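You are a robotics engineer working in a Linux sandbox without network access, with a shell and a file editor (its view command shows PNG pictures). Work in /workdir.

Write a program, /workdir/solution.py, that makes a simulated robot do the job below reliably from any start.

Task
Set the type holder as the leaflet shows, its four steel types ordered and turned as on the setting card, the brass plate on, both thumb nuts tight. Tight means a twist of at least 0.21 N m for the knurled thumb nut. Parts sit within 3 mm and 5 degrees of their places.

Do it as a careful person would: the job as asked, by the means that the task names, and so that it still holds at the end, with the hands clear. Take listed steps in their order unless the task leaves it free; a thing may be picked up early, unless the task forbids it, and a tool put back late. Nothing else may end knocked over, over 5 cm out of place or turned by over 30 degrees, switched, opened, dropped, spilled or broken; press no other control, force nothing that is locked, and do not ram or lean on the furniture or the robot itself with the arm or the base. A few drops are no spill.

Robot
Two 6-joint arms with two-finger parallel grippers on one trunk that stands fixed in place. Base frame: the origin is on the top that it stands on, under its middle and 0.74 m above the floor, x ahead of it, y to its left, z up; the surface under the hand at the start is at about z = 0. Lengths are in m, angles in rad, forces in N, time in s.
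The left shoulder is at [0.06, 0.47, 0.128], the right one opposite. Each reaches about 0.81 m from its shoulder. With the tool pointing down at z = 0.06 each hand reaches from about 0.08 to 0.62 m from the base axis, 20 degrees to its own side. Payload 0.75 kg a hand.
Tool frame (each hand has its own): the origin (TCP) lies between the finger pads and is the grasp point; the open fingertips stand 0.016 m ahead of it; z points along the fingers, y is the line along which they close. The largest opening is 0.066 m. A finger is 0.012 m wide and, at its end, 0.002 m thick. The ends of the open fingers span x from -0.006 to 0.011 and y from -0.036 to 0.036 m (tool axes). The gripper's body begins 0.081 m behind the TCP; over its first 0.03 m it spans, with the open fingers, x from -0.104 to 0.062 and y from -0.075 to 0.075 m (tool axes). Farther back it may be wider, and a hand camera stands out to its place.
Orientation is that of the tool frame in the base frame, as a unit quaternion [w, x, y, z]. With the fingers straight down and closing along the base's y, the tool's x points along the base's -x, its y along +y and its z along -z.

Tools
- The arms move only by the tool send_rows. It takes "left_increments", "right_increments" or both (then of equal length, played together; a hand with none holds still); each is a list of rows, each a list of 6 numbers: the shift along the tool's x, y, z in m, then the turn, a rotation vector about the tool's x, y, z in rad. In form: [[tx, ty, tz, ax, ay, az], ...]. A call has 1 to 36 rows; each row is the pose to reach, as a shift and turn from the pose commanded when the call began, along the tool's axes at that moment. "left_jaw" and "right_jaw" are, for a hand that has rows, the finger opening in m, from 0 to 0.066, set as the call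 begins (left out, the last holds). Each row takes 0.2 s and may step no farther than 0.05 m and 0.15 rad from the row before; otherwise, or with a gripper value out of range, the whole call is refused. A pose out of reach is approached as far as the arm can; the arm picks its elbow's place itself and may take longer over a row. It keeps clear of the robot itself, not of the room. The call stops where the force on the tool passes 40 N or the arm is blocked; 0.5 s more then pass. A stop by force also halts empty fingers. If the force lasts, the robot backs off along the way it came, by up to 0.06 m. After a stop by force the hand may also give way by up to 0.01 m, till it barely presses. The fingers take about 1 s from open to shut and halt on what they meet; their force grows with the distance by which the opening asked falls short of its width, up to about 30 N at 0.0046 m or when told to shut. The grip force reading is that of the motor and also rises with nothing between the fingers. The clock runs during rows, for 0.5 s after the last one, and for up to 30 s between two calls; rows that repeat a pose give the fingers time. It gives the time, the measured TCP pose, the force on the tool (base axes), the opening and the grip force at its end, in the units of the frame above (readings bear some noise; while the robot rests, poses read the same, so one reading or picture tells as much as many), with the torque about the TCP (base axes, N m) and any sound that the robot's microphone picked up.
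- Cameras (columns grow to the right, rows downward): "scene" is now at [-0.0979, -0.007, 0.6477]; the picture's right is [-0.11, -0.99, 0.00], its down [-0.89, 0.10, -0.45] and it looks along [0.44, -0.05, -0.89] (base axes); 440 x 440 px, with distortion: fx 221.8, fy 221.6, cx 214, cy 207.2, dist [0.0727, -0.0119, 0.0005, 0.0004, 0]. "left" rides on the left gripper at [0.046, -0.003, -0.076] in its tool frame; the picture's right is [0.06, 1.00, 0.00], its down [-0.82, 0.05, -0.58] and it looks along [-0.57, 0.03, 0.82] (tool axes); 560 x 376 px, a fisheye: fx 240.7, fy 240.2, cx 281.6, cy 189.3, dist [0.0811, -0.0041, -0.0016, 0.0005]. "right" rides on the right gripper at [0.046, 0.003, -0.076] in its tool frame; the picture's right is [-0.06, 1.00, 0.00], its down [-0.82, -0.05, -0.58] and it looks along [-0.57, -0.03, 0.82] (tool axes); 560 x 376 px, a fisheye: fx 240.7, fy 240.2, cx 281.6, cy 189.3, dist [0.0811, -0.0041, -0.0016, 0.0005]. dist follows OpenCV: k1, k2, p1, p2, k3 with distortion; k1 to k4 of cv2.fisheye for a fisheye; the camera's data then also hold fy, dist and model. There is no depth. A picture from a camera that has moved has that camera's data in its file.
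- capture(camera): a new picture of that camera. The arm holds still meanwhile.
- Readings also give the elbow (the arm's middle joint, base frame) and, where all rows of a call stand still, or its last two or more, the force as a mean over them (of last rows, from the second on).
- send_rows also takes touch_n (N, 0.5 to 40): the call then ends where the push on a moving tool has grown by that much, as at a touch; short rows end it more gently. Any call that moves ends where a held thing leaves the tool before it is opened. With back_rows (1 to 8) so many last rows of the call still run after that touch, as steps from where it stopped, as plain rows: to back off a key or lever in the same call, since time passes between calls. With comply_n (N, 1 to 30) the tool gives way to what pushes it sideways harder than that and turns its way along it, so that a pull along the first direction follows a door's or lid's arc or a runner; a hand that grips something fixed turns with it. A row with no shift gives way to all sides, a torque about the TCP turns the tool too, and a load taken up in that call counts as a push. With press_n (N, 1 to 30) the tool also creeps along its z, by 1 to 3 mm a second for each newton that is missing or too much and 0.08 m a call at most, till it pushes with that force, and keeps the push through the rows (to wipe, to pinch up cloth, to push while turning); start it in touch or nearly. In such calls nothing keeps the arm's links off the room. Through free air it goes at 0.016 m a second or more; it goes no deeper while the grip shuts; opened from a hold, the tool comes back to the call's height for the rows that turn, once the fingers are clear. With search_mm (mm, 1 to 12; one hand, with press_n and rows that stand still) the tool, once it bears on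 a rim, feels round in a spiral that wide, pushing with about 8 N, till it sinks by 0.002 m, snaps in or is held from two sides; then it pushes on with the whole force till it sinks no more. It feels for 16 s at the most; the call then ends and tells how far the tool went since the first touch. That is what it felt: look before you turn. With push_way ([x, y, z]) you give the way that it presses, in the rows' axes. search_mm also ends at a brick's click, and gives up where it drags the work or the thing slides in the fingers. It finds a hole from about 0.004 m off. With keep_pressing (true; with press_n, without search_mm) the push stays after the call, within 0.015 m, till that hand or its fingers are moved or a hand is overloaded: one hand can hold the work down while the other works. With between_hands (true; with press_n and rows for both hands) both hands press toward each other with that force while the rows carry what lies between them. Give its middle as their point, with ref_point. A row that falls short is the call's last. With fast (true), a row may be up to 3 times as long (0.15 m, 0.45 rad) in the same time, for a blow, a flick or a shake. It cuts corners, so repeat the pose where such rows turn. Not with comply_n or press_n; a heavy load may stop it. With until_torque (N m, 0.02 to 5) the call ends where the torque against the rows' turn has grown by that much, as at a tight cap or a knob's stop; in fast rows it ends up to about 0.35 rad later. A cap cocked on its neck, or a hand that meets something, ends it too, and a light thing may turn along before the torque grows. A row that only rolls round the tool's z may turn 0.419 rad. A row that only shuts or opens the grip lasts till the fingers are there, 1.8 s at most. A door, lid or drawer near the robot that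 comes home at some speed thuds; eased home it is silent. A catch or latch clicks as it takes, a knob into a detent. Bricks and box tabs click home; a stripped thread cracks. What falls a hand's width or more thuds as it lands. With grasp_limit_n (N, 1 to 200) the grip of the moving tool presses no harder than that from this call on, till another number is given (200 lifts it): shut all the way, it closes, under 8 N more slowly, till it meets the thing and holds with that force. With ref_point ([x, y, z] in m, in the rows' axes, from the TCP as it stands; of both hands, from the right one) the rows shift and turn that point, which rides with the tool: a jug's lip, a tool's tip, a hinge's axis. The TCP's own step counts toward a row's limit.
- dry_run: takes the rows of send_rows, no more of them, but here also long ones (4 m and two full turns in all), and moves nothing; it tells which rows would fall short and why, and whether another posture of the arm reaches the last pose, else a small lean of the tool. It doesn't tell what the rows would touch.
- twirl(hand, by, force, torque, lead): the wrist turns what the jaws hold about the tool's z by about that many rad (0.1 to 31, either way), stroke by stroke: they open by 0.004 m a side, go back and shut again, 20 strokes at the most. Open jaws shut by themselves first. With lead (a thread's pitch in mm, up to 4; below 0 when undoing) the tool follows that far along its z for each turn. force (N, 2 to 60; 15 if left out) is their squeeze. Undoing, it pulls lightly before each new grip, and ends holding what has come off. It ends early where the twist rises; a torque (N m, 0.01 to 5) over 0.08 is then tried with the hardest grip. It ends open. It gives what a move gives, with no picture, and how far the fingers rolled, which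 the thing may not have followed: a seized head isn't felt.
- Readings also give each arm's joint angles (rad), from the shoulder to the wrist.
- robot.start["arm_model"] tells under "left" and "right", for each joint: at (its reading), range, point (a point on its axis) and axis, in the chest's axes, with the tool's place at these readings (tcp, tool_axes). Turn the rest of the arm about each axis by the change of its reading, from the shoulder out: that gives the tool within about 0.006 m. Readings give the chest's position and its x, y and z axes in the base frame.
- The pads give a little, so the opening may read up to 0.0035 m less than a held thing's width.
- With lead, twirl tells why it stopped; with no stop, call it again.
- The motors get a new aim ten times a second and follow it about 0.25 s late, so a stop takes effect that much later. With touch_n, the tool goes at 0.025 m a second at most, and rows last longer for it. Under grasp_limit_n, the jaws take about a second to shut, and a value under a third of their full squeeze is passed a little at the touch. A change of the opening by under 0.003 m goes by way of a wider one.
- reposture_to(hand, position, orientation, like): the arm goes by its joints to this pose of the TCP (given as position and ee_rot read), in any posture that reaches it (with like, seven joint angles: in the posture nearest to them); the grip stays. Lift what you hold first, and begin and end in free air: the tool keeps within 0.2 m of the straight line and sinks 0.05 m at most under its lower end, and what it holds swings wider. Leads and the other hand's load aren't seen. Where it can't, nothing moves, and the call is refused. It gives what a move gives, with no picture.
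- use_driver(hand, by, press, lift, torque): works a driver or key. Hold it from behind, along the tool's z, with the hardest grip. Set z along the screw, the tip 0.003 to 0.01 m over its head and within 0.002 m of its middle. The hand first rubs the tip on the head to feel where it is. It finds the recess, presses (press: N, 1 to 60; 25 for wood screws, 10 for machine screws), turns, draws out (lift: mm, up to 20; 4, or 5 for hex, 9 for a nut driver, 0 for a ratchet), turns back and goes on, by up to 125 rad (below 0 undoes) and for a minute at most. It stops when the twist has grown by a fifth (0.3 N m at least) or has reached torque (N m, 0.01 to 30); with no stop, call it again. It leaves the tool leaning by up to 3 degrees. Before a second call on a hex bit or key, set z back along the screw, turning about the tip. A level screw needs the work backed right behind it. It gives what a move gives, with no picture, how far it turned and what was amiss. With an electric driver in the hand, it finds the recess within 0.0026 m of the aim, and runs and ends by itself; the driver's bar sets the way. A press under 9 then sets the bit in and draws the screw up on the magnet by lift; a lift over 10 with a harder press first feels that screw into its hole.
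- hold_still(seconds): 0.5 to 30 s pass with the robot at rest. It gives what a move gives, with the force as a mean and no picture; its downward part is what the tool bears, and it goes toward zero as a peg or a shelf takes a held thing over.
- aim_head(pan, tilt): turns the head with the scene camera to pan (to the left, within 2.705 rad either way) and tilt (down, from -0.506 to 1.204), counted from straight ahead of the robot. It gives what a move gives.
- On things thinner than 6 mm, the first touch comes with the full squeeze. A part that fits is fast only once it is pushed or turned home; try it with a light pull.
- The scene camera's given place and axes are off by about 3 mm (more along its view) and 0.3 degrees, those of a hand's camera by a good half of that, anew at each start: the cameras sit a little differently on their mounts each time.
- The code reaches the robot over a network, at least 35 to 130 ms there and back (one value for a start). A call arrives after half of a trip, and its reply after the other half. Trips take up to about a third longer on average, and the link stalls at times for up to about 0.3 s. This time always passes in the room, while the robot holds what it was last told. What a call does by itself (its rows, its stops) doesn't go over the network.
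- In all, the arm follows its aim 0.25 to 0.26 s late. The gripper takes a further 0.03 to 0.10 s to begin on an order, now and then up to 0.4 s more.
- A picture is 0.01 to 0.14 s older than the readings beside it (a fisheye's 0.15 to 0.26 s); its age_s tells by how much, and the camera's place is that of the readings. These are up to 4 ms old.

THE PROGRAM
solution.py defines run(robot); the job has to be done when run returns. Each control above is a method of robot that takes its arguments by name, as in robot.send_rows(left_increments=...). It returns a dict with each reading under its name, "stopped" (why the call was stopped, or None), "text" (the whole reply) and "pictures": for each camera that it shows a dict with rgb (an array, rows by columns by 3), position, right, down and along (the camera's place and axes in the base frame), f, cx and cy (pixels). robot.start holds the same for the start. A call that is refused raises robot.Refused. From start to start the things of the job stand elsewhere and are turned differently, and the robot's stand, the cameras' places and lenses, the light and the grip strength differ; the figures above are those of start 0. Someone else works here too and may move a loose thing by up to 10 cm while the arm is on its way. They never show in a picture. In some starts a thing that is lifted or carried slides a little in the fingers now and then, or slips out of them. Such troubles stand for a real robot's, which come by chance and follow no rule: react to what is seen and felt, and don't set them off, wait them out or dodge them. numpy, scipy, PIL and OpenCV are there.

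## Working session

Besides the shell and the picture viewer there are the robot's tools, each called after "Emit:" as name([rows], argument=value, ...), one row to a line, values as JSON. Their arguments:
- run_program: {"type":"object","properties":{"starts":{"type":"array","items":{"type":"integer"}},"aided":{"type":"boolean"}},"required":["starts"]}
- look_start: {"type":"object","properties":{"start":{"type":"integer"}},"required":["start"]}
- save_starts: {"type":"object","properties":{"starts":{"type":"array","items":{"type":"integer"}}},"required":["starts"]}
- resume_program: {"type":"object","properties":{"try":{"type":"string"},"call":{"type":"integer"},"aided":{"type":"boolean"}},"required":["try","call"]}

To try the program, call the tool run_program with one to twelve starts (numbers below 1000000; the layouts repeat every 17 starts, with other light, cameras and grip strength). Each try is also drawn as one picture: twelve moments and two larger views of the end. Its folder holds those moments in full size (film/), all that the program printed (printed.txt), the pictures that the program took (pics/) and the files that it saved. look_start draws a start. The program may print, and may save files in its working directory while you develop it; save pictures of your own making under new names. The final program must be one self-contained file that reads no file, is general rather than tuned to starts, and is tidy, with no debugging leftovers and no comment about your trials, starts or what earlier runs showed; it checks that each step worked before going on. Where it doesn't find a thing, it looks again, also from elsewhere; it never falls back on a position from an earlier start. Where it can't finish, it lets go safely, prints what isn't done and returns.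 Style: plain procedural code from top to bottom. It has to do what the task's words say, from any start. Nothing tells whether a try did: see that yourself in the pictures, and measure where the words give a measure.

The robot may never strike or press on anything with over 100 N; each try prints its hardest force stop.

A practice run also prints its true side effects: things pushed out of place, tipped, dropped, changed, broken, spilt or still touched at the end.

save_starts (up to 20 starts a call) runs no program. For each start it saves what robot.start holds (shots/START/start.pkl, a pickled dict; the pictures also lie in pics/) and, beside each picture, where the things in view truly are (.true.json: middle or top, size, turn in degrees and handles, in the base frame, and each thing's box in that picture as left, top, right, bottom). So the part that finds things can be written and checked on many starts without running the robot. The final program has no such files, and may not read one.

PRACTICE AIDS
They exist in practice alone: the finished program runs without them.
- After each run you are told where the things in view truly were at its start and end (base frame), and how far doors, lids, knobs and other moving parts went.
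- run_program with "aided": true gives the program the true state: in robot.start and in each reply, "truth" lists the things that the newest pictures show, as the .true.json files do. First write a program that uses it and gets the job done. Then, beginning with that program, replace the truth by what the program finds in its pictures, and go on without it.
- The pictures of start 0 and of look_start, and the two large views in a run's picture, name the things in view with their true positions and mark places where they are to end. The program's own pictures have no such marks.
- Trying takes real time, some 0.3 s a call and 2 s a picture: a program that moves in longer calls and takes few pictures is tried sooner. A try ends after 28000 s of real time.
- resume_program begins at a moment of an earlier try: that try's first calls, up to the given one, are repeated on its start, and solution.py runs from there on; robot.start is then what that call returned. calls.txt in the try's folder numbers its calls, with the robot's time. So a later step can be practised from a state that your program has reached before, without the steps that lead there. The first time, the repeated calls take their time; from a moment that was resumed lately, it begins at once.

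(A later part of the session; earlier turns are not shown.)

```bash
cd /workdir && cat src/80_job.py
```

```text
# ---------------------------------------------------------------- setting things on the holder

def see_holder(view, reach, *others):
    """Corrects the arm's offsets, and the view, by the holder in a hand's picture. Tells whether the holder was seen."""
    hand, holder, form = view["hand"], state["holder"], assembly()
    held = state[hand]["held"]
    hiding = [(thing["pose"], shape_of(thing)["boxes"]) for thing in others]
    if held:
        hiding.append((held_pose(hand), shape_of(held)["boxes"]))
    clear = blanked(view, hulls(hiding))
    seen = sighting(clear, form, [holder] + sweep(clear, form, [holder], reach, 0.0012), FIXED, holder, (6, 4, 3, 2, 2))
    note("holder", mm(step_between(holder, seen["pose"])), seen["score"])
    if seen["score"] > 0.35:
        learn(view, seen)
    return seen["score"] > 0.35


def see_hold_and_holder(hand, reach, floor=-1.0):
    if not see_holder(see_hold(hand, floor), reach):
        raise Trouble("the holder is not seen clearly")


def height_over(hand, seat):
    return held_pose(hand)[2, 3] - seat[2, 3]


def is_in(hand, seat, depth):
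    """Whether the held thing is well below the rim, in the middle of its seat and upright."""
    off = inverse(seat) @ held_pose(hand)
    return off[2, 3] < min(0.007, depth - 0.003) and np.hypot(*off[:2, 3]) < 0.007 and off[2, 2] > np.cos(0.14)


def fit_in(hand, seat, depth):
    """Brings the held thing over its seat, which lies that deep under a rim, and feels it in."""
    name = state[hand]["held"]["name"]
    travel(hand, within_reach(hand, tool_for(hand, seat, STUD_TOP + 0.012 - seat[2, 3])))
    see_hold_and_holder(hand, 0.012)
    for attempt in range(5):
        if posture(hand, tool_for(hand, seat), 0) is None or held_pose(hand)[2, 2] < np.cos(0.5):
            break
        settle(hand, tool_for(hand, seat, depth + 0.008), 0.001, 2)
        move(hand, tool_pose(hand), rest=1)
        see_hold_and_holder(hand, 0.004)
        note("off", mm(step_between(seat, held_pose(hand))))
        settle(hand, tool_for(hand, seat, depth + 0.004), 0.0008)
        note("settled", mm(step_between(seat, held_pose(hand))))
        move(hand, tool_for(hand, seat, depth - 0.006), stride=0.002)
        note("lowered", mm(step_between(seat, held_pose(hand))), reading(hand, "wrist_force"))
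        if height_over(hand, seat) < depth - 0.003:
            move(hand, tool_for(hand, seat, -0.001), stride=0.003, rest=1)
        elif name != "nut" or attempt % 2:
            press_down(hand, 6, search_mm=3 if name == "nut" else 4)
        note("after", mm(step_between(seat, held_pose(hand))), reading(hand, "wrist_force"))
        see_hold_and_holder(hand, 0.004, BLOCK_TOP + 0.002)
        note("seen after", mm(step_between(seat, held_pose(hand))))
        if is_in(hand, seat, depth):
            return
        move(hand, shifted(tool_pose(hand), (depth + 0.012 - height_over(hand, seat)) * UP), stride=0.005)
    raise Trouble("the %s does not go in" % name)


def seen_height(hand, thing):
    """How far a thing on the holder is seen to stand above its pose; None where it is not seen there."""
    view, pose, own = snap(hand), thing["pose"], shape_of(thing)
    if not see_holder(view, 0.008, thing):
        return None
    around = moved(assembly(thing), inverse(pose) @ state["holder"])
    form = own if thing["name"] == "nut" else shape([own["edges"]], np.vstack([own["boxes"], around["boxes"]]))
    doubt = np.diag([0.0006, 0.0006, 0.008, 0.01, 0.01, 0.02]) ** 2
    fits = [fit(view, form, shifted(pose, z * UP), pose, doubt) for z in np.arange(-0.002, 0.013, 0.002)]
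    found, score, _ = max(fits, key=lambda result: result[1])
    note("seated", thing["name"], mm(step_between(pose, found)), score)
    return found[2, 3] - pose[2, 3] if score > 0.3 else None


def set_on_holder(thing, seats, depth, play=0.0045):
    """Sets a thing in one of these seats and sees that it stays there; where the picture doesn't show it, the table is searched."""
    hand, seat = take(thing, seats)
    fit_in(hand, seat, depth)
    let_go(hand)
    thing["pose"] = seat
    height, absent = seen_height(hand, thing), missing()
    if height is None:
        search()
    elif height > play:
        state["things"].append(dict(thing, pose=shifted(seat, height * UP)))
    if missing() < absent:
        raise Trouble("the %s does not sit in its place" % thing["name"])
    state["done"].append(thing)
    state["unfound"] = min(state["unfound"], missing())


def set_type(sign):
    set_on_holder(standing(sign, "fallen")[0], [state["holder"] @ frame((0, POCKETS[sign], POCKET_FLOOR))], BLOCK_TOP - POCKET_FLOOR)


def set_plate():
    thing = find("plate")[0]
    flip = np.pi * (abs(wrap(yaw_of(thing["pose"]) - yaw_of(state["holder"]))) > np.pi / 2)
    thing["pose"] = thing["pose"] @ upright(0, 0, 0, flip)
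    set_on_holder(thing, [state["holder"] @ frame((0, 0, PAD_TOP))], STUD_TOP - PAD_TOP)


def set_nut(stud):
    place = apply(state["holder"], (0, stud, THREAD_START))
    thing = min(standing(*NUTS), key=lambda nut: np.linalg.norm(nut["pose"][:3, 3] - place))
    thing.update(stud=stud, turned=0.0, twists=[])
    set_on_holder(thing, [upright(*place, yaw) for yaw in np.arange(12) * np.pi / 6], STUD_TOP - THREAD_START, 0.007)


# ---------------------------------------------------------------- tightening

TURNING_JAW = 0.046
LEAST_TWIST, FULL_TWIST = 0.22, 0.32  # N m beyond the wrist's own friction; the task asks for 0.21


def roll_of(hand):
    return roll_in(hand, read_angles(hand))


def roll_to(hand, angle, pace, **options):
    """Rolls the wrist alone, by that much a row. Gives why it stopped, or None."""
    before, by = read_angles(hand), angle - roll_of(hand)
    count, stopped = int(abs(by) / pace) + 1, None
    for rows in np.array_split(np.arange(count), count // 36 + 1):
        stopped = stopped or send(hand, [(0, 0, 0, 0, 0, by * (i + 1) / count) for i in range(len(rows))], **options)
    lead = np.clip(state[hand]["lead"] + before - read_angles(hand), -1.5 * DEAD_BAND, 1.5 * DEAD_BAND)
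    state[hand]["lead"] = np.r_[lead[:5], 0] * (not stopped)
    return stopped


def free_rolls(hand, centre):
    """The longest run of wrist angles at which the gripper over a nut keeps clear of everything."""
    points, runs = gripper_points(TURNING_JAW), [[]]
    for roll in np.arange(-2.7, 2.71, 0.15):
        pose = rolled(hand, centre, roll)
        reached = posture(hand, pose) is not None and posture(hand, shifted(pose, HOVER * UP), 0.02) is not None
        if reached and clearance(apply(pose, points[points[:, 2] < -0.03]), solids()) > 0.018:
            runs[-1].append(roll)
        else:
            runs.append([])
    return max(runs, key=len)


def allowed_roll(hand, centre, rolls):
    """How far along these wrist angles the robot lets the hand roll."""
    while len(rolls) > 1 and objection(hand, [rolled(hand, centre, roll) for roll in rolls]):
        rolls = rolls[:max(1, len(rolls) - 2)]
    return rolls[-1]


def hand_over_nut(centre):
    """Takes the hand with the more room over a nut. Gives that hand and the wrist angles between which it can turn."""
    room, used = {hand: free_rolls(hand, centre) for hand in HANDS}, [hand for hand, _ in state["tried"]]
    cost = {hand: 10 * used.count(hand) + 20 * distance(tool_pose(hand), frame(centre)) - min(len(room[hand]), 24) for hand in HANDS}
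    for hand in sorted(HANDS, key=cost.get):
        rolls, middle = room[hand], len(room[hand]) // 2
        if len(rolls) < 6:
            continue
        use(hand)
        route = free_route(hand, rolled(hand, centre + HOVER * UP, rolls[middle]), TURNING_JAW)
        if route:
            state["tried"].append((hand, frame(centre)))
            follow(hand, route, TURNING_JAW)
            return hand, allowed_roll(hand, centre, rolls[middle::-1]), allowed_roll(hand, centre, rolls[middle:])
    raise Trouble("there is no room to turn the nut")


def twist_home(hand, end, friction):
    """Turns the gripped nut on in small steps, to the full twist or till the fingers slip. Gives the twist that it bore."""
    twists, start, borne = [0.0, 0.0], tool_pose(hand), 0.0
    for step in range(20):
        send(hand, [(0, 0, 0, 0, 0, 0.035)] * 3)
        twists.append(reading(hand, "ft_torque")[2] - friction)
        note("twist", "%.3f" % roll_of(hand), twists[-1], reading(hand, "grip_width") * 1e3, tool_pose(hand)[:3, 3] * 1e3, [l for l in state["reply"]["text"].split("\n") if "heard" in l])
        borne = max(borne, np.mean(twists[-3:]))
        free, past_peak = step > 4 and borne < 0.09, borne > LEAST_TWIST and np.mean(twists[-2:]) < borne - 0.08
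        if borne > FULL_TWIST or free or past_peak or roll_of(hand) > end or distance(start, tool_pose(hand)) > 0.0025:
            break
    return borne


def stroke(hand, last, frictions):
    """Turns the gripped nut toward a wrist angle. Gives how far it ran freely, and the twist at which it then stuck (else 0)."""
    start, first = tool_pose(hand), roll_of(hand)
    while roll_of(hand) < last - 0.1 and distance(start, tool_pose(hand)) < 0.005:
        stopped = roll_to(hand, last, 0.08, until_torque=0.1)
        note("stroke", roll_of(hand), reading(hand, "ft_torque")[2], (tool_pose(hand)[:3, 3] - start[:3, 3]) * 1e3, reading(hand, "wrist_force"), stopped and stopped[:70])
        if not stopped:
            frictions.append(reading(hand, "ft_torque")[2])
            break
        if "torque" not in stopped:
            raise Trouble("turning the nut was stopped (%s)" % stopped)
        ran = roll_of(hand) - first
        twist = twist_home(hand, last + 0.1, max(0.08, np.median(frictions)))
        if twist > 0.13:
            return ran, twist
    return roll_of(hand) - first, 0.0


def is_tight(nut):
    """Whether the nut has stuck in two grips or more, and borne enough; the more grips agree, the less margin is needed."""
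    twists = nut["twists"]
    return len(twists) > 1 and max(twists) > max(LEAST_TWIST, 0.3 - 0.02 * len(twists))


def tighten(nut):
    """Runs a nut down its stud, stroke by stroke, until it holds the twist. Each free stroke centres the hand on the stud."""
    centre = np.r_[nut["pose"][:2, 3], NUT_SEAT + 0.023]
    hand, first, last = hand_over_nut(centre)
    note("rolls", hand, first, last)
    if last - first < 0.7:
        raise Trouble("there is no room to turn the nut")
    move(hand, frame(centre + 0.015 * UP, tool_pose(hand)[:3, :3]), rest=2)
    seen = seen_height(hand, nut) is not None
    frictions, stuck = [0.1], 0
    for _ in range(int(60 / (last - first)) + 3):
        if roll_to(hand, first, 0.3):
            raise Trouble("the open fingers met something")
        settle(hand, rolled(hand, centre + 0.015 * UP, first), 0.004, 1)
        settle(hand, rolled(hand, centre, first), 0.0015, 2)
        width = set_jaw(hand, 0.0)
        if not -0.0045 < width - 2 * NUT_RADIUS < 0.0015:
            if width < NUT_RADIUS and not seen:
                state["done"].pop()
            raise Trouble("the fingers did not close on the nut")
        ran, twist = stroke(hand, last, frictions)
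        if not twist:
            note("centre", (tool_pose(hand)[:3, 3] - centre) * 1e3)
            centre[:2] += 0.6 * np.clip(tool_pose(hand)[:2, 3] - centre[:2], -0.006, 0.006)
        nut["turned"] += ran
        nut["twists"] = nut["twists"] * int(ran < 1.0) + [twist] * int(twist > 0)
        stuck += twist > 0
        set_jaw(hand, TURNING_JAW)
        move(hand, frame(centre + 0.012 * UP, tool_pose(hand)[:3, :3]), stride=0.01)
        if is_tight(nut) or stuck > 3:
            break
    move(hand, frame(centre + HOVER * UP, tool_pose(hand)[:3, :3]), stride=0.01, rest=2)
    note("tightened", is_tight(nut), nut["turned"], np.array(nut["twists"]) * 100)
    nut["pose"] = levelled(nut["pose"], NUT_SEAT)
    height = seen_height(hand, nut) if is_tight(nut) else None
    if height is None or height > (0.006 if nut["turned"] > 32 else 0.002):
        raise Trouble("the nut is not tight on the plate")
    print("The nut is tight: it bore %.2f N m." % max(nut["twists"]))


def screw_on(stud):
    if state["done"][-1].get("stud") != stud:
        set_nut(stud)
        state["tried"] = []
    tighten(state["done"][-1])


# ---------------------------------------------------------------- the job

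def persist(step, *arguments):
    """Does a step; where it goes wrong, clears the hands and begins it anew. Tells whether it got done."""
    state["tried"] = []
    for attempt in range(14):
        try:
            if attempt:
                for hand in HANDS:
                    free_hand(hand)
            step(*arguments)
            return True
        except Trouble as trouble:
            note("TROUBLE", trouble)
            print("Trouble: %s." % trouble)
    return False


def prepare():
    state.update(fixed=robot_solids(), things=[])
    view = find_fixtures()
    for hand in HANDS[::-1]:
        calibrate(hand)
    find_small_things(view, [])


def withdraw():
    for hand in HANDS:
        free_hand(hand)
    for hand in HANDS:
        park(hand)


def run(robot):
    cv2.setNumThreads(1)
    state.update(robot=robot, reply=robot.start, fixed=[], things=[], done=[], unfound=0)
    for hand in HANDS:
        set_up_arm(hand)
        set_up_camera(hand)
    steps = [("finding the parts", prepare)] + [("setting the type " + sign, set_type, sign) for sign in SIGNS]
    steps.append(("putting the plate on", set_plate))
    steps += [("screwing the %s nut on tight" % side, screw_on, stud) for stud, side in zip(STUDS, ("right", "left"))]
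    while steps and persist(*steps[0][1:]):
        steps.pop(0)
    if not persist(withdraw):
        steps.append(("taking the hands away",))
    print("Not done: %s." % ", ".join(step[0] for step in steps) if steps else "Done.")
```

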